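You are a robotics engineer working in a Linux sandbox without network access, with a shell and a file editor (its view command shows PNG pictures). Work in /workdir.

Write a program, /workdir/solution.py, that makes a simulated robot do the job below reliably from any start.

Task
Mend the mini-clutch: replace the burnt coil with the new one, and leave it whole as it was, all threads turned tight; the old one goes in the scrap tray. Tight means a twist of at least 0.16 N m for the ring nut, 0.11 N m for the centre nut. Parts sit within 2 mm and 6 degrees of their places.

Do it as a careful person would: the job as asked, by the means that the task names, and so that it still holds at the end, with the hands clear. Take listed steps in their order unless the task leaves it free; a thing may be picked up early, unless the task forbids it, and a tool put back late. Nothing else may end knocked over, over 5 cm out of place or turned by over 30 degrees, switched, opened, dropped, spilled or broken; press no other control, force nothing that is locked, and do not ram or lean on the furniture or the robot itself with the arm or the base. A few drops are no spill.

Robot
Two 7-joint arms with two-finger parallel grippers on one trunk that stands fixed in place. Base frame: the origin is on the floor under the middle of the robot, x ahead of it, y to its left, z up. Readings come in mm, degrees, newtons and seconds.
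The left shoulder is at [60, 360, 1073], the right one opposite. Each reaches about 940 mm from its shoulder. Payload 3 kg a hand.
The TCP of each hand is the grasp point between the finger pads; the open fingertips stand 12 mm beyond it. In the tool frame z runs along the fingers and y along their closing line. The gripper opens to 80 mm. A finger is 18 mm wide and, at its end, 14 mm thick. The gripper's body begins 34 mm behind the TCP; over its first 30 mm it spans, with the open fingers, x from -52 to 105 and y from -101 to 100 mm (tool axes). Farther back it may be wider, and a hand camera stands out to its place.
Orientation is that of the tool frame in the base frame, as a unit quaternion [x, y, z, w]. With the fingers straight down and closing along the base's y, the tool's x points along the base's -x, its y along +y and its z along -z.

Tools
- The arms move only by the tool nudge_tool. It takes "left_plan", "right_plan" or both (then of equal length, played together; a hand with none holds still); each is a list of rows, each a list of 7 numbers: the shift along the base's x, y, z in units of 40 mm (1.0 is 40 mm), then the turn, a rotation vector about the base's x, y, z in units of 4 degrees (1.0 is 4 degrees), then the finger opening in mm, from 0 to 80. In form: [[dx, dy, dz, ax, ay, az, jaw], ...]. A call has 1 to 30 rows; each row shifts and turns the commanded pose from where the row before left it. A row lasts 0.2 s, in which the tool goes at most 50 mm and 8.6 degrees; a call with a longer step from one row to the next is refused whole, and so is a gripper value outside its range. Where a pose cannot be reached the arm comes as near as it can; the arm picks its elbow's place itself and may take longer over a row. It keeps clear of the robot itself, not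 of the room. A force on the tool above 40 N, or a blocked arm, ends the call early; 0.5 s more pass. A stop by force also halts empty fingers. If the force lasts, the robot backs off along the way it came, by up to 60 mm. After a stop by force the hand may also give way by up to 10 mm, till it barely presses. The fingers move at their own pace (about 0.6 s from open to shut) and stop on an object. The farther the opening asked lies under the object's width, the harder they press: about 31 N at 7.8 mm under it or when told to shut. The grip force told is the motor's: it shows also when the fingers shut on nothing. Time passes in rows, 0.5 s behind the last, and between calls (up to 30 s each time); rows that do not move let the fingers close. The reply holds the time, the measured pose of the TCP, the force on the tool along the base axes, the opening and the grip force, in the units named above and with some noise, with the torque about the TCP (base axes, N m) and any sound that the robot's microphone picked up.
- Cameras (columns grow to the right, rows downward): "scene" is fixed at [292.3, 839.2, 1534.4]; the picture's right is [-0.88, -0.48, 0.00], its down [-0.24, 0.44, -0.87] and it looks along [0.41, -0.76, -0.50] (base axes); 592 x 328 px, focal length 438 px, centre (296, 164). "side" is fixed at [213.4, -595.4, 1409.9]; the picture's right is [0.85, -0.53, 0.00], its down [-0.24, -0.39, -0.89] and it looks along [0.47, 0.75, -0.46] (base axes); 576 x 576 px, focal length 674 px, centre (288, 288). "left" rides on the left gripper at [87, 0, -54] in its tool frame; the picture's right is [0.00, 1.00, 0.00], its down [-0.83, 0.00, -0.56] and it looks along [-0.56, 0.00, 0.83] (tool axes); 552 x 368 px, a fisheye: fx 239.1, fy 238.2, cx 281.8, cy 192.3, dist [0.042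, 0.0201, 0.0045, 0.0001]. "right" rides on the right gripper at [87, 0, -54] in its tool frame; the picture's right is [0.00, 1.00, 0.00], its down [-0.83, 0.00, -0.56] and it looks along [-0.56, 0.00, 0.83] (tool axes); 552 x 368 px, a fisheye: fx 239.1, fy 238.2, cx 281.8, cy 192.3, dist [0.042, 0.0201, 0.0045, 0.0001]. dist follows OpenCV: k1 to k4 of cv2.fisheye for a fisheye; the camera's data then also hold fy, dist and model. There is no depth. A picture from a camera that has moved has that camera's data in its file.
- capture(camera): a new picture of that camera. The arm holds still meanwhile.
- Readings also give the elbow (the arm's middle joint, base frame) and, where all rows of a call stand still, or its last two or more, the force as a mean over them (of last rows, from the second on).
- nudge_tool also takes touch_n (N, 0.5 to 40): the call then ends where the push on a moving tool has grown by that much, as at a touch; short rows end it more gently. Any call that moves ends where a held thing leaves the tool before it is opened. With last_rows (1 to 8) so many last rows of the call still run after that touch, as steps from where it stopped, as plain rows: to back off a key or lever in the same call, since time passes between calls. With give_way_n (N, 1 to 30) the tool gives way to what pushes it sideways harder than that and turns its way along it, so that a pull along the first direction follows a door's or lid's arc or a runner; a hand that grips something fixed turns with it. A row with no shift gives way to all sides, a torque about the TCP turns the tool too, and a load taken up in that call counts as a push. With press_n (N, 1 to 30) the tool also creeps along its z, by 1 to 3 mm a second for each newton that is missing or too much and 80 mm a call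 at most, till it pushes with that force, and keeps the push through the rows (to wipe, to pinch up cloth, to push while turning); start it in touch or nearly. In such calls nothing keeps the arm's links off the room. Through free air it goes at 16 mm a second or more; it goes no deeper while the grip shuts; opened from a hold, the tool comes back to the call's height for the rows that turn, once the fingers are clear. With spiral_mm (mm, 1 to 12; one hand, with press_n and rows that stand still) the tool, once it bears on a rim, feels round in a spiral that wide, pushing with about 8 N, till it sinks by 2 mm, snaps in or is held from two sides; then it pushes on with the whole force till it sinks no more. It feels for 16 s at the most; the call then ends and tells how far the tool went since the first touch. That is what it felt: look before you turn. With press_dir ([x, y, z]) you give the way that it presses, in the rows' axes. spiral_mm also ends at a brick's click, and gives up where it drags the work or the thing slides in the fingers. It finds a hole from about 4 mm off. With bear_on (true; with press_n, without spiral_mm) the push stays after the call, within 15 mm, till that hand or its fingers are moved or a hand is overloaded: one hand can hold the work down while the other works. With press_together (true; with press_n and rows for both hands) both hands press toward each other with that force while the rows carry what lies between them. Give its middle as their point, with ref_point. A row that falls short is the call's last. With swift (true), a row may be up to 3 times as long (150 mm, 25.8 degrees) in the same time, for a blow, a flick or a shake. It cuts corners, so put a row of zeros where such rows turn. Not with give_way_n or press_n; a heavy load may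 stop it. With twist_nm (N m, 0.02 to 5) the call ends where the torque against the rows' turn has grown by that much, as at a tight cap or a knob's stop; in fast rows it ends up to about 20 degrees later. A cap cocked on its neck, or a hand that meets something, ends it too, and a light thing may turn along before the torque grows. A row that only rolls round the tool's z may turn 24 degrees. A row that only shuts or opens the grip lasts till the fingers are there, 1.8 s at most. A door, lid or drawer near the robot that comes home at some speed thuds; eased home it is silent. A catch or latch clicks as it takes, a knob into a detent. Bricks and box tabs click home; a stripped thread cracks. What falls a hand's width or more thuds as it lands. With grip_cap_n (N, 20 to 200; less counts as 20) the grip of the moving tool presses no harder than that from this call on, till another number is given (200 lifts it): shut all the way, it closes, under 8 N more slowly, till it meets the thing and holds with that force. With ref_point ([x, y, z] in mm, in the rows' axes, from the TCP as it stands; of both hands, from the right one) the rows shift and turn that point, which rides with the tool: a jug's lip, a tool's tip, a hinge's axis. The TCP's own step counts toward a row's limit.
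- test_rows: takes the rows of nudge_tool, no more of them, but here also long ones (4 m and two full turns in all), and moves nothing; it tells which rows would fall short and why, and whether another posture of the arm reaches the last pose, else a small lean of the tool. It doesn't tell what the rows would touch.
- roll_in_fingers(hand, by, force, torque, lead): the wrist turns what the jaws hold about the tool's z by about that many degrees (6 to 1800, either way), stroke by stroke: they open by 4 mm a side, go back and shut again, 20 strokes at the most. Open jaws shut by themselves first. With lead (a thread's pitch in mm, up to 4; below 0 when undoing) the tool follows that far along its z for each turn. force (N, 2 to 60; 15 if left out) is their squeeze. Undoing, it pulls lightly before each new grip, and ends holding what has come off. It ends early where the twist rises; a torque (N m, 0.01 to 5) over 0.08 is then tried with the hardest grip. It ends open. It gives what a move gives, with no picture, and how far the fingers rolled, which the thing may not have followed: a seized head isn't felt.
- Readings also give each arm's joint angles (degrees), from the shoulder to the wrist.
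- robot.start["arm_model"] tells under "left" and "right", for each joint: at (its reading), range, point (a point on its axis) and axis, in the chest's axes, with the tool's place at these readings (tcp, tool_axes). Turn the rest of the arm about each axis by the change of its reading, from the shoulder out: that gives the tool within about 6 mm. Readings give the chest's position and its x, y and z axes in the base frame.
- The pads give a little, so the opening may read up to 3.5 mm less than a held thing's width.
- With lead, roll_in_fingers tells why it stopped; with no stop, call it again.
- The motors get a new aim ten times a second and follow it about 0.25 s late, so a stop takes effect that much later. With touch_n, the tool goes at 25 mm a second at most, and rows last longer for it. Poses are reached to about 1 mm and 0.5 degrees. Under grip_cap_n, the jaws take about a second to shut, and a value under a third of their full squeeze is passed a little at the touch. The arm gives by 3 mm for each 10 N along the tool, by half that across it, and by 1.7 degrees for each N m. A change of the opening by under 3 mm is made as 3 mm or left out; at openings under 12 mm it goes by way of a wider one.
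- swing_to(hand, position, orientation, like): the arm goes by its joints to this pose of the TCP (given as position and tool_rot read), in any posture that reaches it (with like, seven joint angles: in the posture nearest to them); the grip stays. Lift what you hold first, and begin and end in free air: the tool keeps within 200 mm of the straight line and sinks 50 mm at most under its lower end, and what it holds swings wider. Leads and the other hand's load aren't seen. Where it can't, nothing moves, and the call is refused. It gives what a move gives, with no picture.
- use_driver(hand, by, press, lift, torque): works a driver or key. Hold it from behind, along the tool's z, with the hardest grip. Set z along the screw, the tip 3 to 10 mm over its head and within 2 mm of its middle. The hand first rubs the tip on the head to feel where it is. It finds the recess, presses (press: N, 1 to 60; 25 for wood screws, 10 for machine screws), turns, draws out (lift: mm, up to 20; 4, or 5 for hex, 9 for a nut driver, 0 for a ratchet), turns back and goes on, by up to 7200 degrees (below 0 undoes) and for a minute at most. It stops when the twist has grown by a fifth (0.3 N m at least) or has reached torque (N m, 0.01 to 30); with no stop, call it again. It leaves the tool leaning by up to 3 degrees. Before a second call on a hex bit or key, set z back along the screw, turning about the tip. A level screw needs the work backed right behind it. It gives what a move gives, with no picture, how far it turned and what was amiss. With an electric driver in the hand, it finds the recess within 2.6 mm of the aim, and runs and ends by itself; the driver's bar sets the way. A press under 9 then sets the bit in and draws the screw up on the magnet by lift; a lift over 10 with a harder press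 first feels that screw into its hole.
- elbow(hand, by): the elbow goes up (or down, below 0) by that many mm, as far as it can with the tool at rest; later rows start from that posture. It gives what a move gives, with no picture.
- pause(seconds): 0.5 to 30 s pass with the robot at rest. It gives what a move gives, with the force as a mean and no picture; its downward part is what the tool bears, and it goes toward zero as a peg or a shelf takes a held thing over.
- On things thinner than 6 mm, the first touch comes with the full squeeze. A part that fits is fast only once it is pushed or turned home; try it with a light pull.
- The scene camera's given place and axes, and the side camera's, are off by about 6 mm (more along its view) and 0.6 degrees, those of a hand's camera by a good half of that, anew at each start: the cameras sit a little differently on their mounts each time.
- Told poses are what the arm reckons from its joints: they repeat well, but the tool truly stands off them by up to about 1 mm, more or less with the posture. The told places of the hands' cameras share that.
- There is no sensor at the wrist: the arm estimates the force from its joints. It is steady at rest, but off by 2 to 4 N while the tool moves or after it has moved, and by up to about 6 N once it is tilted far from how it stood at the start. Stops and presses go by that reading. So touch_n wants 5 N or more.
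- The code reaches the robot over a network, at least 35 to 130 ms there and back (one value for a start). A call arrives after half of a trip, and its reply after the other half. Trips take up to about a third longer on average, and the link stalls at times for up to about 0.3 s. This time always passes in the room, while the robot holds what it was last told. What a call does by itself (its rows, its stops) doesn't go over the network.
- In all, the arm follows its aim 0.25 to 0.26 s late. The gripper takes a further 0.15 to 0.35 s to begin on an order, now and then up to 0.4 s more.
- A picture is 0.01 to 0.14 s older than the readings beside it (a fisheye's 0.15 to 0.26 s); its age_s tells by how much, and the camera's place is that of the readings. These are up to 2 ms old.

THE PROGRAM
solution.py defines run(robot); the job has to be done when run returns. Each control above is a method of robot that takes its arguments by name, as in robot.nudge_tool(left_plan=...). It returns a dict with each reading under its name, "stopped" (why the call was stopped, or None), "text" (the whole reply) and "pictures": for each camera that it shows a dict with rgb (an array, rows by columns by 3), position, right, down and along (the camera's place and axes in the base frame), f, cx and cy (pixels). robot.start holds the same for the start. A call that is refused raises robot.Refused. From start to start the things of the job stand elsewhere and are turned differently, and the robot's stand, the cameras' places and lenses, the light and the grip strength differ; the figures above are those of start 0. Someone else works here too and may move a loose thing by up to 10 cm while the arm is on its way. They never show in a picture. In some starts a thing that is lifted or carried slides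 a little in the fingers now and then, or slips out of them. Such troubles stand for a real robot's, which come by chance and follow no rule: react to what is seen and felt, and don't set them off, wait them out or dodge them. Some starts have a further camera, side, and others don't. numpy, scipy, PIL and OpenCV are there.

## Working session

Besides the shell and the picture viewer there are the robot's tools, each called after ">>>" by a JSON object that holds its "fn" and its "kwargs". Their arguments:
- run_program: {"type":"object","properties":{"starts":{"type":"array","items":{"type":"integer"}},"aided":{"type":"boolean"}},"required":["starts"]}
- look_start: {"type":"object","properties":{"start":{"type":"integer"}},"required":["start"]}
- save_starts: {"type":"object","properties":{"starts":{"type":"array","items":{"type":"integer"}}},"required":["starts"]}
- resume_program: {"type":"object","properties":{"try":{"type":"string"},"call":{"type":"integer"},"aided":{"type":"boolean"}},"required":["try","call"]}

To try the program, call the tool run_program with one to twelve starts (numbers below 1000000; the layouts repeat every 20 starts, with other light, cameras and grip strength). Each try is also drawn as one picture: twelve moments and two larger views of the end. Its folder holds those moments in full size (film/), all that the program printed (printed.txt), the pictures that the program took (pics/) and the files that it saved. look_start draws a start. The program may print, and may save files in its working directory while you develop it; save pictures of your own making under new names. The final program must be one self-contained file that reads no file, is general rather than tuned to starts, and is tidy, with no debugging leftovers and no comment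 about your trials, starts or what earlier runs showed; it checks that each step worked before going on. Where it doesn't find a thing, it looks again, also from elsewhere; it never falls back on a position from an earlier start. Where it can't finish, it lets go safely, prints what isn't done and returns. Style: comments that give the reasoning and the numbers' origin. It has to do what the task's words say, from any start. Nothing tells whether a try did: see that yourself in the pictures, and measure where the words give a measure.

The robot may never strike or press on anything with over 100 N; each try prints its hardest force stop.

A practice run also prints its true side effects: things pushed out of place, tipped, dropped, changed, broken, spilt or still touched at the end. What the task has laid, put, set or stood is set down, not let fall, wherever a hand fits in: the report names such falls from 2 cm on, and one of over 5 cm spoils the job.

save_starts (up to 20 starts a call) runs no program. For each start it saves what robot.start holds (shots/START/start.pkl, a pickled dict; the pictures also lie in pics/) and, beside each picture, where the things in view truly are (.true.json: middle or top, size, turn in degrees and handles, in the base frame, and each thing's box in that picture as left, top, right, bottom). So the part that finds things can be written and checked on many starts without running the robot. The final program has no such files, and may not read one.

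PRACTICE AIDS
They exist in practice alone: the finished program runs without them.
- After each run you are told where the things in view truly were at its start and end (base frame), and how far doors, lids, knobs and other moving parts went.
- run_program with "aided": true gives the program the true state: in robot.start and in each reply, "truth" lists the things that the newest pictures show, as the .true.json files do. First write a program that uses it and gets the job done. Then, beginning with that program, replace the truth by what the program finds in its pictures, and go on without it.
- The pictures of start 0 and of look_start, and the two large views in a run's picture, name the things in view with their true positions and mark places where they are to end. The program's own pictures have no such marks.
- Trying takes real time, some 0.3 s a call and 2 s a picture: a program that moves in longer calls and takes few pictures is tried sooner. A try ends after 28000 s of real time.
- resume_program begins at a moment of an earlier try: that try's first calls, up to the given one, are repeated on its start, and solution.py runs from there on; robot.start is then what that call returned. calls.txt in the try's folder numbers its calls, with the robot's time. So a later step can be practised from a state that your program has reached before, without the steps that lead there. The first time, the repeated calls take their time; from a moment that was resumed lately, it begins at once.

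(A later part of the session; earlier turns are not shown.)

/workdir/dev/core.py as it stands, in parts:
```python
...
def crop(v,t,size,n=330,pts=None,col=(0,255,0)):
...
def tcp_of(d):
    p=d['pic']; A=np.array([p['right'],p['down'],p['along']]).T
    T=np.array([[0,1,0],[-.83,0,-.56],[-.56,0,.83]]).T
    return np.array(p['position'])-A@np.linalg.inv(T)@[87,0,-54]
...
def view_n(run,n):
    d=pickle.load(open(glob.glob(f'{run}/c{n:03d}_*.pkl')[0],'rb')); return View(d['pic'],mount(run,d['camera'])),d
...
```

```bash
cd /workdir && grep "passed its limit" runs/069_start140/log.txt | cut -c1-230; grep "top_of gap\|lower gap\|grasp gap\|## " runs/069_start137/log.txt; awk '/CARRY gap/{n++} n==2' runs/069_start137/log.txt | grep "lower\|top_of" | grep -v "settle" | cut -c1-190 | head -24; cat > /tmp/p.py <<'E'
exec(open('/workdir/dev/core.py').read())
ims=[]
for run in ('136','138','140','141'):
    r='runs/069_start'+run
    f=sorted(glob.glob(r+'/c*look_closely_dustcap.pkl'))[-1]; n=int(os.path.basename(f)[1:4])
    v,d=view_n(r,n); t=tcp_of(d); ims.append(crop(v,[*t[:2],850],45,330))
cv2.imwrite('/tmp/up.png',np.concatenate(ims,1)[...,::-1])
E
python3 /tmp/p.py
```

```text
54 t=100.5 shut<centre_on  l n=2 d=[0.8 0.3 0.5] jaw=0 {'grip_cap_n': 30} p=[595.3, 204.8, 859.5] ypr=[-71.9  -0.2   0.1] F=[-0.1, 0.1, 2.1] T=-0.01 w=18.9 g=28.7 stopped in row 2 (left hand): the force on the tool passed its limi
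147 t=286.5 arrive<top_of gapshim l n=3 d=[ 0. -0.  0.] jaw=14  p=[719.6, 90.7, 1102.1] ypr=[-0.   0.1 -0.1] F=[1.3, 0.2, 0.4] T=-0.06 w=14.1 g=0.1  
148 t=291.0 feel_down<top_of gapshim l n=20 d=[  0.    0.  -59.7] jaw=14 {'touch_n': 6} p=[719.7, 90.2, 1042.4] ypr=[-0.   0.1 -0.1] F=[-0.1, 0.6, 1.2] T=0.05 w=14.1 g=0.1  
150 t=296.5 press<top_of gapshim l n=14 d=[0. 0. 0.] jaw=14 {'press_n': 8} p=[719.2, 90.3, 1034.3] ypr=[ 0.  -0.1 -0.1] F=[0.7, 0.6, 8.1] T=0.0 w=14.1 g=0.1  
151 t=297.9 press<top_of gapshim l n=4 d=[ 0.   0.  17.6] jaw=14  p=[719.4, 90.4, 1046.9] ypr=[0.  0.1 0. ] F=[-0.1, 0.5, -0.7] T=-0.29 w=14.1 g=0.1  
   >> top_of gap shim -0.5
152 t=299.4 settle<grasp gapshim l n=3 d=[ 0.3 -0.1 -4.1] jaw=48  p=[719.6, 90.3, 1043.1] ypr=[-0.   0.1 -0.1] F=[1.8, 0.1, 0.5] T=-0.1 w=47.9 g=0.0  
153 t=300.4 settle<grasp gapshim l n=2 d=[ 0.1  0.  -1.8] jaw=48  p=[720.5, 90.5, 1041.1] ypr=[-0.   0.1 -0.1] F=[0.5, 1.2, 0.4] T=-0.03 w=47.9 g=0.1  
154 t=301.4 settle<grasp gapshim l n=2 d=[-0.8 -0.2 -1.3] jaw=48  p=[719.3, 90.6, 1040.0] ypr=[-0.   0.1 -0.1] F=[0.2, 0.1, 1.1] T=-0.03 w=47.9 g=0.0  
155 t=302.3 settle<grasp gapshim l n=2 d=[ 0.4 -0.3  0.3] jaw=48  p=[719.3, 89.6, 1040.1] ypr=[0.  0.1 0. ] F=[1.3, 0.5, 1.0] T=-0.07 w=47.9 g=0.1  
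156 t=303.3 settle<grasp gapshim l n=2 d=[ 0.4  0.7 -0.3] jaw=48  p=[719.6, 90.5, 1040.2] ypr=[-0.   0.1 -0.1] F=[0.3, 0.0, 0.8] T=-0.1 w=47.9 g=0.0  
157 t=304.6 feel_down<grasp gapshim l n=4 d=[ 0.1 -0.2 -9.4] jaw=48 {'touch_n': 7} p=[719.7, 90.5, 1030.3] ypr=[0.  0.1 0. ] F=[0.8, 0.2, 1.0] T=-0.1 w=47.9 g=0.0  
   >> grasp gap shim ahead -0.3 w 34.2
161 t=313.2 settle<lower gapshim l n=10 d=[   0.     0.  -143.7] jaw=0  p=[595.5, 154.5, 878.3] ypr=[ 0.1  0.1 -0.1] F=[-0.5, 0.6, 0.3] T=-0.01 w=34.2 g=16.8  
162 t=314.2 settle<lower gapshim l n=2 d=[-0.4  0.5 -2. ] jaw=0  p=[595.7, 155.6, 876.2] ypr=[ 0.1  0.1 -0.1] F=[-0.5, 0.6, 0.5] T=0.09 w=34.2 g=16.7  
163 t=315.2 settle<lower gapshim l n=2 d=[-0.6 -0.6 -1.4] jaw=0  p=[594.6, 154.6, 875.1] ypr=[ 0.1  0.1 -0.1] F=[-0.6, 1.2, -0.7] T=0.09 w=34.2 g=16.7  
164 t=316.1 settle<lower gapshim l n=2 d=[0.5 0.4 0.2] jaw=0  p=[594.6, 154.6, 875.1] ypr=[ 0.1  0.1 -0.1] F=[-0.6, 1.2, -0.8] T=0.07 w=34.2 g=16.5  
165 t=317.1 settle<lower gapshim l n=2 d=[ 0.5  0.4 -0.3] jaw=0  p=[595.6, 155.6, 875.1] ypr=[ 0.1  0.1 -0.1] F=[-0.7, -0.6, -1.4] T=0.08 w=34.2 g=17.2  
166 t=318.9 feel_down<lower gapshim l n=6 d=[ -0.5  -0.6 -10.8] jaw=0 {'touch_n': 5} p=[594.7, 154.9, 867.0] ypr=[ 0.1  0.1 -0.1] F=[0.1, 0.0, 1.2] T=-0.18 w=34.2 g=17.2 TOUCH 
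167 t=320.3 feel_down<lower gapshim l n=3 d=[ 0.4  0.1 -2.7] jaw=0 {'touch_n': 5} p=[595.8, 154.6, 866.9] ypr=[0.1 0.1 0. ] F=[0.6, 0.7, 1.1] T=-0.23 w=34.2 g=17.0 TOUCH 
   >> lower gap shim above 0.1
402 t=783.9 settle<grasp gapshim l n=4 d=[ -0.    0.1 -22. ] jaw=48  p=[595.5, 153.7, 878.9] ypr=[-29.7  -0.1   0. ] F=[0.6, 0.1, 1.4] T=-0.11 w=47.5 g=0.1  
403 t=784.9 settle<grasp gapshim l n=2 d=[-0.1 -0.1 -1.6] jaw=48  p=[595.3, 153.6, 876.9] ypr=[-29.7  -0.1   0. ] F=[2.0, -1.4, 2.2] T=0.0 w=47.5 g=0.1  
404 t=786.2 feel_down<grasp gapshim l n=4 d=[  0.1   0.  -10.1] jaw=48 {'touch_n': 7} p=[595.3, 153.6, 867.1] ypr=[-29.7  -0.1   0. ] F=[2.2, -0.1, 1.9] T=-0.03 w=47.5 g=0.1  
   >> grasp gap shim ahead 0.07 w 33.4
408 t=793.2 settle<lower gapshim l n=2 d=[ 0.   0.  -5.7] jaw=0  p=[719.5, 90.4, 1062.2] ypr=[-29.7  -0.1   0. ] F=[1.5, -0.4, 0.9] T=-0.02 w=33.4 g=16.7  
409 t=794.2 settle<lower gapshim l n=2 d=[ 0.1 -0.1 -1.9] jaw=0  p=[719.5, 90.5, 1060.0] ypr=[-29.7  -0.1   0. ] F=[1.4, -0.7, 2.2] T=-0.05 w=33.4 g=16.6  
410 t=798.0 feel_down<lower gapshim l n=16 d=[  0.1  -0.2 -31.7] jaw=0 {'touch_n': 5} p=[719.9, 90.2, 1034.3] ypr=[-29.8  -0.3   0.1] F=[0.6, 0.6, 2.1] T=-0.21 w=33.4 g=16.6 TOUCH 
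411 t=799.6 feel_down<lower gapshim l n=5 d=[-0.3  0.1 -6. ] jaw=0 {'touch_n': 5} p=[720.1, 90.1, 1034.2] ypr=[-29.8   0.1  -0.1] F=[1.5, 0.1, 1.6] T=-0.17 w=33.4 g=16.8 TOUCH 
413 t=801.8 settle<lower gapshim l n=2 d=[-1.4  0.8  0. ] jaw=0  p=[719.3, 90.2, 1039.4] ypr=[-30.3   0.2   0.3] F=[5.1, -2.6, -1.4] T=-0.22 w=33.4 g=17.3  
414 t=802.7 settle<lower gapshim l n=2 d=[-0.6  0.7 -1.7] jaw=0  p=[719.2, 90.3, 1039.3] ypr=[-30.3  -0.1   0.4] F=[7.9, -3.6, 1.5] T=-0.25 w=33.4 g=17.1  
415 t=803.7 settle<lower gapshim l n=2 d=[-0.5  0.6 -3.1] jaw=0  p=[719.4, 90.7, 1036.9] ypr=[-30.3  -0.1   0.3] F=[9.2, -5.4, 4.4] T=-0.1 w=33.4 g=17.1  
416 t=804.6 settle<lower gapshim l n=2 d=[-0.7  0.2 -0.2] jaw=0  p=[719.0, 90.8, 1036.5] ypr=[-30.3  -0.2   0.4] F=[12.1, -4.5, 4.9] T=-0.08 w=33.4 g=17.0  
417 t=805.6 settle<lower gapshim l n=2 d=[-0.3  0.1 -0.3] jaw=0  p=[719.0, 90.8, 1036.4] ypr=[-30.3  -0.2   0.4] F=[12.2, -4.6, 4.6] T=-0.08 w=33.4 g=16.7  
418 t=807.1 feel_down<lower gapshim l n=5 d=[-0.3  0.1 -8.1] jaw=0 {'touch_n': 5} p=[718.2, 91.6, 1034.3] ypr=[-30.4  -0.1   0.1] F=[4.9, -1.8, 0.7] T=0.04 w=33.4 g=17.0 TOUCH 
419 t=808.0 feel_down<lower gapshim l n=5 d=[ 0.5 -0.7 -6. ] jaw=0 {'touch_n': 5} p=[718.1, 91.6, 1034.2] ypr=[-30.4  -0.1   0.1] F=[5.0, -3.0, 0.5] T=-0.08 w=33.4 g=16.6 TOUCH 
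421 t=810.1 settle<lower gapshim l n=2 d=[ 2.5 -1.8  0. ] jaw=0  p=[718.1, 91.0, 1039.2] ypr=[-29.8   0.1   0.2] F=[1.3, 0.6, 0.8] T=-0.25 w=33.4 g=16.1  
422 t=811.1 settle<lower gapshim l n=2 d=[ 2.5 -1.2 -1.5] jaw=0  p=[720.6, 89.4, 1038.4] ypr=[-29.8  -0.1   0.1] F=[-1.0, 0.9, 0.3] T=-0.02 w=33.4 g=16.9  
423 t=812.0 settle<lower gapshim l n=2 d=[-0.   0.4 -2.2] jaw=0  p=[720.7, 89.4, 1037.1] ypr=[-29.8  -0.1   0.1] F=[-0.2, 0.9, 3.4] T=-0.13 w=33.4 g=16.9  
424 t=813.0 settle<lower gapshim l n=2 d=[-0.1  0.4 -0.4] jaw=0  p=[720.7, 89.6, 1037.1] ypr=[-29.9  -0.1   0.1] F=[-0.2, -0.3, 4.4] T=-0.11 w=33.4 g=16.5  
425 t=814.4 feel_down<lower gapshim l n=5 d=[-0.1  0.2 -8.8] jaw=0 {'touch_n': 5} p=[720.9, 89.7, 1034.4] ypr=[-29.9   0.3  -0.1] F=[1.8, 1.3, 4.1] T=-0.11 w=33.4 g=16.6 TOUCH 
426 t=815.9 feel_down<lower gapshim l n=5 d=[-0.3  0.1 -6.1] jaw=0 {'touch_n': 5} p=[720.4, 90.3, 1034.1] ypr=[-29.9   0.1  -0.1] F=[0.9, -0.1, 1.0] T=-0.01 w=33.4 g=17.1 TOUCH 
428 t=818.0 settle<lower gapshim l n=2 d=[-1.3 -0.9  0. ] jaw=0  p=[719.2, 89.4, 1039.0] ypr=[-29.9  -0.4   0.1] F=[0.4, -0.8, 0.2] T=-0.17 w=33.4 g=17.0  
429 t=819.0 settle<lower gapshim l n=2 d=[-0.1 -0.  -1.4] jaw=0  p=[719.5, 89.5, 1038.2] ypr=[-29.9  -0.4   0.1] F=[0.0, -0.4, 0.6] T=-0.05 w=33.4 g=16.8  
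430 t=820.0 settle<lower gapshim l n=2 d=[-0.4 -0.1 -2.1] jaw=0  p=[719.3, 89.2, 1036.3] ypr=[-29.9  -0.4   0.1] F=[0.8, -0.7, 0.4] T=-0.02 w=33.4 g=16.7  
431 t=821.4 feel_down<lower gapshim l n=5 d=[-0.2  0.2 -8. ] jaw=0 {'touch_n': 5} p=[719.4, 89.3, 1034.2] ypr=[-29.9  -0.7   0.2] F=[2.1, -0.5, 0.3] T=0.01 w=33.4 g=16.8 TOUCH 
432 t=822.9 feel_down<lower gapshim l n=4 d=[-0.3  0.1 -5.9] jaw=0 {'touch_n': 5} p=[719.1, 89.8, 1033.7] ypr=[-29.8   0.    0. ] F=[2.3, 0.5, 0.2] T=-0.01 w=33.4 g=16.4 TOUCH 
433 t=824.1 feel_down<lower gapshim l n=3 d=[-0.  -0.4 -5.4] jaw=0 {'touch_n': 5} p=[719.3, 89.6, 1033.8] ypr=[-30.1   0.2  -0.1] F=[0.8, -0.3, 1.2] T=0.04 w=33.4 g=16.7 TOUCH 
435 t=826.0 settle<lower gapshim l n=2 d=[0.9 1.7 0. ] jaw=0  p=[720.4, 91.1, 1038.3] ypr=[-30.1   0.2  -0.1] F=[2.1, 0.6, -0.2] T=-0.11 w=33.4 g=16.9  
436 t=827.0 settle<lower gapshim l n=2 d=[-0.2  0.2 -1. ] jaw=0  p=[720.5, 90.8, 1037.2] ypr=[-30.1   0.2  -0.1] F=[1.7, 0.5, 0.4] T=-0.09 w=33.4 g=17.1  
437 t=827.9 settle<lower gapshim l n=2 d=[-0.3  0.5 -1.4] jaw=0  p=[719.3, 91.9, 1036.3] ypr=[-30.1   0.2  -0.1] F=[2.5, 0.5, 0.9] T=0.0 w=33.4 g=16.9  
438 t=828.9 settle<lower gapshim l n=2 d=[ 0.9 -0.6  0. ] jaw=0  p=[720.2, 90.7, 1036.1] ypr=[-30.1   0.2  -0.1] F=[2.0, -0.2, 1.3] T=-0.08 w=33.4 g=16.6  
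439 t=829.8 settle<lower gapshim l n=2 d=[-0.   0.6 -0.3] jaw=0  p=[720.3, 92.0, 1036.3] ypr=[-30.1   0.2  -0.1] F=[0.9, -2.0, 1.5] T=-0.18 w=33.4 g=16.2  
440 t=831.2 feel_down<lower gapshim l n=5 d=[-0.1 -0.7 -8. ] jaw=0 {'touch_n': 5} p=[720.3, 92.0, 1034.5] ypr=[-30.1   0.2  -0.1] F=[1.4, -0.1, 1.2] T=-0.19 w=33.4 g=16.6 TOUCH 
441 t=832.5 feel_down<lower gapshim l n=4 d=[-0.1 -0.7 -6.2] jaw=0 {'touch_n': 5} p=[719.3, 90.5, 1031.8] ypr=[-30.1   0.3   0.1] F=[-1.8, 0.5, -1.2] T=-0.27 w=33.4 g=16.6 TOUCH 
442 t=833.7 feel_down<lower gapshim l n=2 d=[ 0.9  0.8 -3.5] jaw=0 {'touch_n': 5} p=[719.2, 90.5, 1031.9] ypr=[-30.3   0.1   0.1] F=[-0.3, -1.5, 1.1] T=-0.17 w=33.4 g=16.6 TOUCH 
   >> lower gap shim above 1.1
444 t=837.5 arrive<top_of gapshim l n=5 d=[ 0.5 -0.2 16.9] jaw=14  p=[721.6, 91.7, 1049.0] ypr=[-29.8  -0.7  -0. ] F=[2.5, -1.3, -0.5] T=-0.11 w=13.7 g=0.0  
445 t=838.5 feel_down<top_of gapshim l n=2 d=[ 0.  0. -6.] jaw=14 {'touch_n': 6} p=[721.5, 91.5, 1043.2] ypr=[-29.8  -0.7  -0. ] F=[1.1, 1.3, 0.4] T=-0.08 w=13.7 g=0.2  
447 t=843.6 press<top_of gapshim l n=14 d=[0. 0. 0.] jaw=14 {'press_n': 8} p=[721.1, 91.3, 1038.0] ypr=[-29.8  -0.9  -0.2] F=[-2.1, 0.9, 7.8] T=-0.14 w=13.7 g=0.2  
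448 t=845.0 press<top_of gapshim l n=4 d=[ 0.   0.  17.6] jaw=14  p=[721.3, 91.5, 1050.6] ypr=[-29.8  -0.7  -0. ] F=[1.6, 0.9, -0.8] T=-0.16 w=13.7 g=0.0  
   >> top_of gap shim 3.2
## the gap shim stands 3.2 mm off its seat; trying again
463 t=864.4 arrive<top_of gapshim l n=3 d=[ 0. -0.  0.] jaw=14  p=[720.1, 90.7, 1102.1] ypr=[0.1 0.3 0. ] F=[1.2, 0.4, 1.6] T=-0.22 w=13.7 g=0.2  
464 t=868.9 feel_down<top_of gapshim l n=20 d=[  0.    0.  -59.7] jaw=14 {'touch_n': 6} p=[720.1, 91.2, 1042.6] ypr=[0.1 0.3 0. ] F=[0.6, -0.6, 1.4] T=-0.07 w=13.7 g=0.3  
466 t=874.4 press<top_of gapshim l n=14 d=[0. 0. 0.] jaw=14 {'press_n': 8} p=[720.5, 91.2, 1034.2] ypr=[0.1 0.1 0. ] F=[-0.4, 0.9, 8.3] T=-0.17 w=13.7 g=0.1  
467 t=875.8 press<top_of gapshim l n=4 d=[ 0.   0.  17.6] jaw=14  p=[720.3, 90.9, 1047.9] ypr=[0.1 0.1 0. ] F=[2.9, -0.1, -0.7] T=-0.24 w=13.7 g=0.1  
   >> top_of gap shim -0.6
468 t=877.5 settle<grasp gapshim l n=3 d=[-0.6 -0.6 -5.1] jaw=48  p=[719.6, 89.6, 1042.4] ypr=[0.1 0.1 0. ] F=[1.9, -0.1, -0.5] T=0.02 w=47.9 g=0.0  
469 t=878.5 settle<grasp gapshim l n=2 d=[ 0.1  0.7 -1.1] jaw=48  p=[719.7, 90.6, 1041.5] ypr=[0.1 0.1 0. ] F=[2.3, 0.1, 0.1] T=0.03 w=47.9 g=0.1  
470 t=879.9 feel_down<grasp gapshim l n=4 d=[  0.   -0.3 -10.7] jaw=48 {'touch_n': 7} p=[719.6, 90.8, 1029.8] ypr=[0.1 0.1 0. ] F=[1.4, -0.4, -0.1] T=-0.25 w=47.9 g=0.1  
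   >> grasp gap shim ahead 0.1 w 33.8
474 t=884.8 settle<lower gapshim l n=2 d=[ 0.   0.  -5.7] jaw=0  p=[719.9, 90.2, 1062.7] ypr=[-0.3  0.1 -0. ] F=[1.8, -1.4, 1.1] T=0.01 w=33.8 g=17.9  
475 t=885.7 settle<lower gapshim l n=2 d=[-0.3  0.1 -2.4] jaw=0  p=[719.8, 90.1, 1059.8] ypr=[-0.3  0.1 -0. ] F=[1.9, 0.1, 0.8] T=-0.01 w=33.8 g=17.7  
476 t=889.7 feel_down<lower gapshim l n=16 d=[ -0.2   0.2 -31.5] jaw=0 {'touch_n': 5} p=[719.5, 90.4, 1031.1] ypr=[-0.3  0.1 -0. ] F=[0.6, 0.7, 2.2] T=0.02 w=33.8 g=17.1 TOUCH 
477 t=890.6 feel_down<lower gapshim l n=2 d=[ 0.1 -0.1 -2.8] jaw=0 {'touch_n': 5} p=[719.5, 90.0, 1031.1] ypr=[0.1 0.  0. ] F=[-0.4, 0.4, 5.3] T=-0.08 w=33.8 g=17.4  
   >> lower gap shim above 0.3
479 t=895.0 arrive<top_of gapshim l n=4 d=[ 0.2  0.3 17.7] jaw=14  p=[719.6, 89.8, 1046.1] ypr=[ 0.1 -0.2 -0. ] F=[3.2, 0.2, 0.1] T=-0.07 w=14.1 g=0.0  
480 t=895.7 arrive<top_of gapshim l n=1 d=[0.1 0.5 2.7] jaw=14  p=[719.7, 90.7, 1048.6] ypr=[ 0.1 -0.2 -0. ] F=[1.9, -1.0, -1.2] T=-0.07 w=14.1 g=0.0  
481 t=896.7 feel_down<top_of gapshim l n=2 d=[ 0.  0. -6.] jaw=14 {'touch_n': 6} p=[719.7, 90.4, 1042.3] ypr=[ 0.1 -0.2 -0. ] F=[2.0, 0.2, 1.8] T=-0.23 w=14.1 g=0.1  
483 t=902.3 press<top_of gapshim l n=14 d=[0. 0. 0.] jaw=14 {'press_n': 8} p=[719.5, 90.4, 1034.1] ypr=[ 0.1 -0.2 -0.1] F=[-0.5, 0.7, 7.5] T=-0.2 w=14.1 g=0.0  
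484 t=903.8 press<top_of gapshim l n=5 d=[ 0.   0.  17.6] jaw=14  p=[719.8, 90.8, 1047.2] ypr=[ 0.1 -0.1 -0.1] F=[2.6, -0.3, -0.9] T=-0.33 w=14.1 g=0.0  
   >> top_of gap shim -0.7
## The clutch is whole again with the new coil, and the burnt one is in the tray.
410 t=798.0 feel_down<lower gapshim l n=16 d=[  0.1  -0.2 -31.7] jaw=0 {'touch_n': 5} p=[719.9, 90.2, 1034.3] ypr=[-29.8  -0.3   0.1] F=[0.6, 0.6, 2.1] T=-0.21 w=33.4 g=16.6 TOUCH 
411 t=799.6 feel_down<lower gapshim l n=5 d=[-0.3  0.1 -6. ] jaw=0 {'touch_n': 5} p=[720.1, 90.1, 1034.2] ypr=[-29.8   0.1  -0.1] F=[1.5, 0.1, 1.6] T=-0.17 w=33.4 g=16.8 TOUCH 
412 t=800.8 lower<fit gapshim l n=3 d=[0. 0. 5.] jaw=0  p=[719.3, 90.1, 1039.4] ypr=[-29.8   0.1  -0.3] F=[0.7, 0.4, 1.1] T=-0.11 w=33.4 g=16.5  
418 t=807.1 feel_down<lower gapshim l n=5 d=[-0.3  0.1 -8.1] jaw=0 {'touch_n': 5} p=[718.2, 91.6, 1034.3] ypr=[-30.4  -0.1   0.1] F=[4.9, -1.8, 0.7] T=0.04 w=33.4 g=17.0 TOUCH 
419 t=808.0 feel_down<lower gapshim l n=5 d=[ 0.5 -0.7 -6. ] jaw=0 {'touch_n': 5} p=[718.1, 91.6, 1034.2] ypr=[-30.4  -0.1   0.1] F=[5.0, -3.0, 0.5] T=-0.08 w=33.4 g=16.6 TOUCH 
420 t=809.1 lower<fit gapshim l n=3 d=[0. 0. 5.] jaw=0  p=[717.2, 92.3, 1038.4] ypr=[-30.4   0.1   0.2] F=[4.4, -1.6, 0.1] T=-0.07 w=33.4 g=17.0  
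425 t=814.4 feel_down<lower gapshim l n=5 d=[-0.1  0.2 -8.8] jaw=0 {'touch_n': 5} p=[720.9, 89.7, 1034.4] ypr=[-29.9   0.3  -0.1] F=[1.8, 1.3, 4.1] T=-0.11 w=33.4 g=16.6 TOUCH 
426 t=815.9 feel_down<lower gapshim l n=5 d=[-0.3  0.1 -6.1] jaw=0 {'touch_n': 5} p=[720.4, 90.3, 1034.1] ypr=[-29.9   0.1  -0.1] F=[0.9, -0.1, 1.0] T=-0.01 w=33.4 g=17.1 TOUCH 
427 t=817.1 lower<fit gapshim l n=3 d=[0. 0. 5.] jaw=0  p=[720.6, 90.0, 1039.7] ypr=[-29.9  -0.   -0.1] F=[1.0, -0.3, -0.5] T=-0.17 w=33.4 g=16.6  
431 t=821.4 feel_down<lower gapshim l n=5 d=[-0.2  0.2 -8. ] jaw=0 {'touch_n': 5} p=[719.4, 89.3, 1034.2] ypr=[-29.9  -0.7   0.2] F=[2.1, -0.5, 0.3] T=0.01 w=33.4 g=16.8 TOUCH 
432 t=822.9 feel_down<lower gapshim l n=4 d=[-0.3  0.1 -5.9] jaw=0 {'touch_n': 5} p=[719.1, 89.8, 1033.7] ypr=[-29.8   0.    0. ] F=[2.3, 0.5, 0.2] T=-0.01 w=33.4 g=16.4 TOUCH 
433 t=824.1 feel_down<lower gapshim l n=3 d=[-0.  -0.4 -5.4] jaw=0 {'touch_n': 5} p=[719.3, 89.6, 1033.8] ypr=[-30.1   0.2  -0.1] F=[0.8, -0.3, 1.2] T=0.04 w=33.4 g=16.7 TOUCH 
434 t=825.0 lower<fit gapshim l n=2 d=[0. 0. 5.] jaw=0  p=[719.3, 89.6, 1038.7] ypr=[-30.1   0.1  -0. ] F=[1.3, 0.5, -0.8] T=-0.07 w=33.4 g=16.8  
440 t=831.2 feel_down<lower gapshim l n=5 d=[-0.1 -0.7 -8. ] jaw=0 {'touch_n': 5} p=[720.3, 92.0, 1034.5] ypr=[-30.1   0.2  -0.1] F=[1.4, -0.1, 1.2] T=-0.19 w=33.4 g=16.6 TOUCH 
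441 t=832.5 feel_down<lower gapshim l n=4 d=[-0.1 -0.7 -6.2] jaw=0 {'touch_n': 5} p=[719.3, 90.5, 1031.8] ypr=[-30.1   0.3   0.1] F=[-1.8, 0.5, -1.2] T=-0.27 w=33.4 g=16.6 TOUCH 
442 t=833.7 feel_down<lower gapshim l n=2 d=[ 0.9  0.8 -3.5] jaw=0 {'touch_n': 5} p=[719.2, 90.5, 1031.9] ypr=[-30.3   0.1   0.1] F=[-0.3, -1.5, 1.1] T=-0.17 w=33.4 g=16.6 TOUCH 
   >> lower gap shim above 1.1
444 t=837.5 arrive<top_of gapshim l n=5 d=[ 0.5 -0.2 16.9] jaw=14  p=[721.6, 91.7, 1049.0] ypr=[-29.8  -0.7  -0. ] F=[2.5, -1.3, -0.5] T=-0.11 w=13.7 g=0.0  
445 t=838.5 feel_down<top_of gapshim l n=2 d=[ 0.  0. -6.] jaw=14 {'touch_n': 6} p=[721.5, 91.5, 1043.2] ypr=[-29.8  -0.7  -0. ] F=[1.1, 1.3, 0.4] T=-0.08 w=13.7 g=0.2  
446 t=840.2 top_of<fit gapshim l n=9 d=[  0.   0. -17.] jaw=14 {'touch_n': 6} p=[721.1, 91.5, 1038.3] ypr=[-29.8  -0.7  -0. ] F=[-0.1, 0.1, 0.7] T=-0.15 w=13.7 g=0.0 TOUCH 
447 t=843.6 press<top_of gapshim l n=14 d=[0. 0. 0.] jaw=14 {'press_n': 8} p=[721.1, 91.3, 1038.0] ypr=[-29.8  -0.9  -0.2] F=[-2.1, 0.9, 7.8] T=-0.14 w=13.7 g=0.2  
448 t=845.0 press<top_of gapshim l n=4 d=[ 0.   0.  17.6] jaw=14  p=[721.3, 91.5, 1050.6] ypr=[-29.8  -0.7  -0. ] F=[1.6, 0.9, -0.8] T=-0.16 w=13.7 g=0.0  
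   >> top_of gap shim 3.2
463 t=864.4 arrive<top_of gapshim l n=3 d=[ 0. -0.  0.] jaw=14  p=[720.1, 90.7, 1102.1] ypr=[0.1 0.3 0. ] F=[1.2, 0.4, 1.6] T=-0.22 w=13.7 g=0.2  
```

View /tmp/up.png

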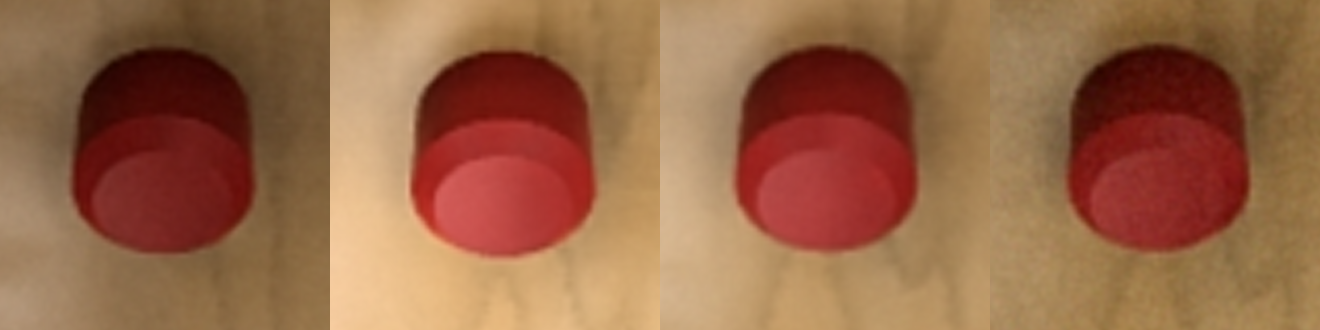

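```bash
cd /workdir && cat build.sh && ./build.sh final && wc -l solution.py && awk 'length>120' solution.py | wc -l && python -m pyflakes solution.py; sed -n 1,330p solution.py
```

```text
#!/bin/bash
# build.sh dev|final
cd /workdir
if [ "$1" = final ]; then cat src/[a-f]_*.py > solution.py; else cat src/[a-f]_*.py src/z_dev.py $2 > solution.py; fi
python3 -m py_compile solution.py && wc -l solution.py
1430 solution.py
1430 solution.py
0
"""Replace the burnt coil of a small compressor clutch.

The left hand takes the stack apart (dust cap, centre nut, clutch plate, gap shim, ring nut, pulley) and
parks the parts. The right hand carries the burnt coil to the scrap tray and fits the new one. The left hand
then builds the stack up again and tightens both nuts.

The fits leave about a millimetre, which is less than the cameras' mounts are off. So each hand camera is first
calibrated on the table's grain, the shaft is found by touch, and each parked part is looked at once where it
was let go, which shows what error is left. Lengths are in mm, angles in degrees, forces in N.
"""
import contextlib
import functools
import itertools
import math
from dataclasses import dataclass, replace

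import cv2
import numpy as np
from scipy.ndimage import gaussian_filter1d, maximum_filter
from scipy.optimize import least_squares
from scipy.spatial.transform import Rotation

DOWN = Rotation.from_quat([0, 1, 0, 0])   # fingers straight down, closing along the base's y
TIP = 12.3                                # fingertips beyond the TCP
GIVE = 0.7                                # what the arm yields along the fingers, for each newton
HARDEST = 200                             # the grip cap that lifts the cap
SHAFT = 202                               # top of the shaft above the table
TRAVEL = 262                              # TCP above the table: the deepest load (38) clears the shaft by 22
UNDONE, DONE_UP = 85, -215                # a screwing stroke: five flats of a nut, within the last joint's range


class Trouble(Exception):
    """A step did not work."""


class Missed(Trouble):
    """A pick or a placing did not work, or the part slipped; it may be tried again."""


# ---------------------------------------------------------------- the arms

def attitude(yaw, lean=0.0):
    """Tool orientation: fingers down, turned by yaw, then leaned so that the camera side rises."""
    return Rotation.from_euler("ZY", [yaw, lean], degrees=True) * DOWN


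def apart(first, second):
    """The angle between two orientations."""
    return math.degrees((first * second.inv()).magnitude())


def heading(degrees):
    return np.array([math.cos(math.radians(degrees)), math.sin(math.radians(degrees))])


def turned(xy, degrees):
    return xy[0] * heading(degrees) + xy[1] * heading(degrees + 90)


class Hand:
    """One arm. to() queues rows and run() plays them; the aim is x, y, z, yaw, lean."""

    def __init__(self, robot, side):
        self.robot, self.side = robot, side
        self.sign = 1 if side == "left" else -1
        self.rows, self.jaw = [], 80.0
        self.mount = np.zeros(6)   # the camera's error, see View
        self.axis = None           # the compressor's shaft as this arm reckons it,
        self.high = 0.0            # and how much too high it feels things there
        self.held = None           # the loose part in the jaws,
        self.ahead = 0.0           # how far its axis is from the TCP along heading(yaw),
        self.home_yaw = 0.0        # and the yaw at which it is turned as it was on the shaft
        self.note(robot.start)
        self.sync(turn=True)

    def note(self, reply):
        self.reply = reply
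        self.pos = np.array(reply[self.side + "_position"], float)
        self.rot = Rotation.from_quat(reply[self.side + "_tool_rot"])
        self.width = reply[self.side + "_grip_width"]
        self.twist = reply[self.side + "_wrist_torque"][2]
        self.joints = reply[self.side + "_joint angles"]
        yaw, self.lean, _ = (self.rot * DOWN.inv()).as_euler("ZYX", degrees=True)
        middle = -65 * self.sign   # middle of the last joint's range, as a yaw
        self.yaw = (yaw - middle + 180) % 360 - 180 + middle

    def sync(self, turn=False):
        """Count the next rows from where the tool is, not from where it was sent."""
        if turn:
            self.aim, self.aim_rot = np.array([*self.pos, self.yaw, self.lean]), self.rot
        self.aim[:3] = self.pos
        return self

    def to(self, xy=None, z=None, yaw=None, lean=None, jaw=None, step=35.0, turn=20.0):
        goal = self.aim.copy()
        for where, value in ((slice(0, 2), xy), (2, z), (3, yaw), (4, lean)):
            if value is not None:
                goal[where] = value
        if jaw is not None:
            self.jaw = float(min(jaw, 80))
        level = attitude(*self.aim[3:])
        if apart(self.aim_rot, level) > 0.06:   # a stop has left the jaws' closing line askew
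            self._queue(self.aim, level, math.ceil(apart(self.aim_rot, level) / 8))
        start, way = self.aim, goal - self.aim
        if max(abs(start[4]), abs(goal[4])) > 1.5 or np.linalg.norm(way[:3]) > 1.6:
            turn = min(turn, 8.0)   # only a pure roll may exceed 8.6 degrees a row
        # Downward no faster than 20 mm a row, so that the force stop would catch a bump in good time.
        count = math.ceil(max(1, np.linalg.norm(way[:3]) / step, -way[2] / 20, np.hypot(*way[3:]) / turn))
        for k in range(1, count + 1):
            aim = start + way * k / count
            self._queue(aim, attitude(*aim[3:]), 1)
        return self

    def _queue(self, aim, rot, count):
        way, turn = aim[:3] - self.aim[:3], (rot * self.aim_rot.inv()).as_rotvec(degrees=True)
        self.rows += [[*map(float, way / count / 40), *map(float, turn / count / 4), self.jaw]] * count
        self.aim, self.aim_rot = aim, rot

    def by(self, dz, **how):
        return self.to(z=self.aim[2] + dz, **how)

    def wait(self, rows=1, jaw=None):
        if jaw is not None:
            self.jaw = float(min(jaw, 80))
        self.rows += [[0.0] * 6 + [self.jaw]] * rows
        return self

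    def run(self, **options):
        """Play the queued rows. Returns False if a touch or a force ended them early."""
        rows, self.rows, stopped = self.rows, [], None
        while rows and not stopped:
            self.note(self.robot.nudge_tool(**{self.side + "_plan": rows[:30]}, **options))
            rows, stopped = rows[30:], self.reply["stopped"]
        if stopped:
            self.sync(turn=True)
        if self.held and (self.width < self.held.width - 4 or "left the tool" in (stopped or "")):
            part, self.held = self.held, None
            raise Missed(f"the {part.name} slipped out of the fingers")
        return not stopped

    def glide(self, position, rot, step=20, **options):
        """Move straight to any pose, also to one that yaw and lean do not describe."""
        count = math.ceil(max(1, np.linalg.norm(position - self.pos) / step, apart(rot, self.rot) / 6))
        self.sync(turn=True)._queue(np.array([*position, self.yaw, self.lean]), rot, count)
        self.run(**options)
        self.sync(turn=True)

    def go(self):
        """Play the queued rows as a move through free air."""
        if not self.run():
            raise Missed(f"the {self.side} arm was stopped on its way")

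    def stray(self):
        """How far the tool is off its aim, a degree counting as a mm. The robot goes on from where it got to."""
        off = max(np.linalg.norm(self.pos - self.aim[:3]), apart(self.rot, self.aim_rot))
        if off > 2.5:
            self.sync(turn=True)
        return off

    def arrive(self):
        """As go(), before a descent that is only safe at the very place."""
        goal = self.aim.copy()
        self.go()
        if self.stray() > 2.5:   # a pose on the way may have been out of reach
            self.to(goal[:2], *goal[2:]).go()
        if self.stray() > 7:
            raise Missed(f"the {self.side} arm falls short of its aim")

    def settle(self, xy, z, yaw, lean=0.0):
        """Come down to a pose in short steps until one of them lands well: each adds up to 0.5 mm of error."""
        for above in (3.0, 1.5, 0.0, 0.5, 0.0):
            self.to(xy, z + above, yaw, lean, step=15).wait().go()
            off = np.linalg.norm(self.sync().pos[:2] - xy)
            if above < 2 and off < 0.3:
                break
        if off > 2 or abs(self.yaw - yaw) > 3:
            raise Missed(f"the {self.side} arm does not reach {np.round(xy)}")

    def feel_down(self, xy, z, push, step=3.0):
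        """Sink toward z. Returns True if something bore before that.

        The force estimate wanders by up to 4 N, so a touch only counts once a second try gets no deeper."""
        yaw, lean = self.aim[3:]
        for _ in range(8):
            before = self.pos[2]
            if self.to(xy, z, yaw, lean, step=step).run(touch_n=push):
                return self.pos[2] > z + 1.6
            if before - self.pos[2] < 0.5:
                break
        return self.pos[2] > z + 1

    def press(self, force):
        """Bear down with this force on what lies just under the tool, then lift off. Returns the height reached."""
        for _ in range(3):   # a jolt at the touch can end the call before the force has settled
            if self.wait(14).run(press_n=force):
                break
        reached = self.pos[2]
        if not self.sync().by(GIVE * force + 12, step=5).run():   # nothing is above the fingers, so try once more
            self.by(12, step=7).go()
        self.sync()
        return reached

    def shut(self, squeeze):
        self.wait(jaw=0).run(grip_cap_n=squeeze)

    def look(self):
        """A picture at rest; the extra row outlasts the arm's lag and the picture's age."""
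        self.wait().go()
        self.stray()
        return View(self.robot.capture(camera=self.side)["pictures"][self.side], self.mount)

    def hides(self, view, point):
        """Whether a finger, some 25 pixels in radius, is in the line of sight to this point."""
        fingers = [[0, side * (self.width / 2 + 7), z] for side in (-1, 1) for z in (-25, -10, 5)]
        return np.linalg.norm(view.project(self.pos + self.rot.apply(fingers)) - view.project(point), axis=1).min() < 25


def tip_depth(lean):
    """How far the fingertips reach below the TCP; they are 18 mm wide, less their rounded corners."""
    return TIP * math.cos(math.radians(lean)) + 8 * abs(math.sin(math.radians(lean)))


def hand_points(opening):
    """Points that fill the hand, in the tool frame: fingers, their links, body, its lug, camera and wrist."""
    jaw = min(opening, 80) / 2
    boxes = [(-9, 9, jaw, jaw + 14, -15, 12), (-9, 9, jaw, jaw + 26, -34, -15), (-17, 17, 0, 102, -105, -34),
             (-52, -17, 0, 16, -80, -46), (69, 110, 0, 25, -85, -50), (-44, 44, 0, 44, -200, -112)]
    half = [point for box in boxes for point in itertools.product(
        *(np.linspace(low, high, 2 + int((high - low) / 12)) for low, high in zip(box[::2], box[1::2])))]
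    return np.concatenate([half, np.array(half) * [1, -1, 1]])


# ---------------------------------------------------------------- the cameras

def chroma(rgb):
    """Red and blue against green, as logarithms: these hardly change in a shadow."""
    level = np.log(rgb.astype(np.float32) + 6)
    return np.stack([level[..., 0] - level[..., 1], level[..., 2] - level[..., 1]], -1)


def grid(middle, half, step, z):
    """Points of a level square, indexed [along x, along y]."""
    line = np.arange(-half, half + step / 2, step)
    x, y = np.meshgrid(middle[0] + line, middle[1] + line, indexing="ij")
    return np.stack([x, y, np.full_like(x, z)], -1)


def at_height(xy, z):
    return np.concatenate([xy, np.full_like(xy[..., :1], z)], -1)


class View:
    """A picture of a hand camera. mount is that camera's error: shift and turn, in its own axes."""

    def __init__(self, picture, mount):
        self.rgb = picture["rgb"].astype(np.float32)
        self.focal = np.array([picture["f"], picture["fy"]], float)
        self.middle = np.array([picture["cx"], picture["cy"]], float)
        self.bend = [*picture["dist"][::-1], 1.0]
        self.told_eye = np.array(picture["position"], float)
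        self.told_axes = np.array([picture["right"], picture["down"], picture["along"]], float).T
        self.remount(mount)

    def remount(self, mount):
        self.eye = self.told_eye + self.told_axes @ mount[:3]
        self.axes = self.told_axes @ Rotation.from_rotvec(mount[3:6], degrees=True).as_matrix()

    def project(self, points):
        local = (points - self.eye) @ self.axes
        off = np.hypot(local[..., :1], local[..., 1:2]) + 1e-9
        angle = np.arctan2(off, local[..., 2:])
        return self.middle + self.focal * local[..., :2] / off * angle * np.polyval(self.bend, angle ** 2)

    def ray(self, pixels):
        flat = (pixels - self.middle) / self.focal
        angle = bent = np.linalg.norm(flat, axis=-1, keepdims=True) + 1e-9
        for _ in range(12):
            angle = bent / np.polyval(self.bend, angle ** 2)
        return np.concatenate([flat / bent * np.sin(angle), np.cos(angle)], -1) @ self.axes.T

    def on_plane(self, pixels, z):
        ray = self.ray(pixels)
        return self.eye + ray * (z - self.eye[2]) / ray[..., 2:]

    def sample(self, image, points):
        """The image's values where these points appear; 0 outside the picture."""
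        pixels = self.project(points).astype(np.float32)
        values = cv2.remap(image, pixels.reshape(-1, pixels.shape[-2], 2), None, cv2.INTER_LINEAR)
        return values.reshape(pixels.shape[:-1] + image.shape[2:])

    def wood(self):
        """The table's colour in this picture: the median of all that is bright and yellowish."""
        tint = chroma(self.rgb)
        woodlike = (abs(tint[..., 0] - 0.25) < 0.2) & (abs(tint[..., 1] + 0.5) < 0.38) & (self.rgb[..., 1] > 50)
        return np.median(self.rgb[woodlike], axis=0) if woodlike.any() else np.ones(3)

    def paint(self):
        """Masks of the paints, judged against the wood so that light and colour cast drop out.

        Against wood, steel and black read (-0.2, 0.33), the cap (0.8, 0.3), blue paint (-1, 0.8), the tray
        (0.5, -0.3) and brass (-0.1, -0.05); the limits lie halfway. Black and steel share one mask, since glare
        turns black white."""
        rgb = cv2.GaussianBlur(self.rgb, (0, 0), 0.6)
        red, blue = np.moveaxis(chroma(rgb) - chroma(self.wood), -1, 0)
        light = rgb[..., 1] / self.wood[1]
        wood = (np.hypot(red, blue) < 0.22) & (light > 0.45)
        orange = (red > 0.27) & (blue < 0)
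        grey = (np.hypot(red + 0.2, blue - 0.35) < 0.3) & ~wood
        brass = (red + 0.6 * blue < -0.05) & (blue < 0.3)   # sheen on the wood can read so too
        painted = (red < 0) & (blue > 0.55)
        ground = wood | orange | painted & ~grey
        white = (grey & (light > 0.65)) * np.clip(blue / 0.3, 0, 1)   # graded, as sheen on the wood comes close
        masks = {"wood": wood, "orange": orange, "blue": painted, "ground": ground, "thing": ~ground,
                 "grey": grey, "white": white, "warm": blue < 0.2, "brass": brass, "not brass": ~brass,
                 "red": (red > 0.5) & (blue > 0)}
        return {name: mask.astype(np.float32) for name, mask in masks.items()}


def grain(view, points):
    """The table's grain at these points (1 mm apart), and where bare wood shows."""
    rgb = view.sample(view.rgb, points)
    usual = np.median(rgb.reshape(-1, 3), axis=0)
    wood = (np.linalg.norm(chroma(rgb) - chroma(usual), axis=-1) < 0.3) & (rgb[..., 1] > 0.55 * usual[1])
    wood = cv2.erode(wood.astype(np.uint8), np.ones((13, 13), np.uint8)) > 0
    level = np.log(rgb.sum(-1) + 30)
    # Lines of the grain are 2 to 6 mm wide; gloss and shadows are much wider, noise is finer.
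    return cv2.GaussianBlur(level, (0, 0), 1.0) - cv2.GaussianBlur(level, (0, 0), 3.5), wood
python3.13: No module named pyflakes
```

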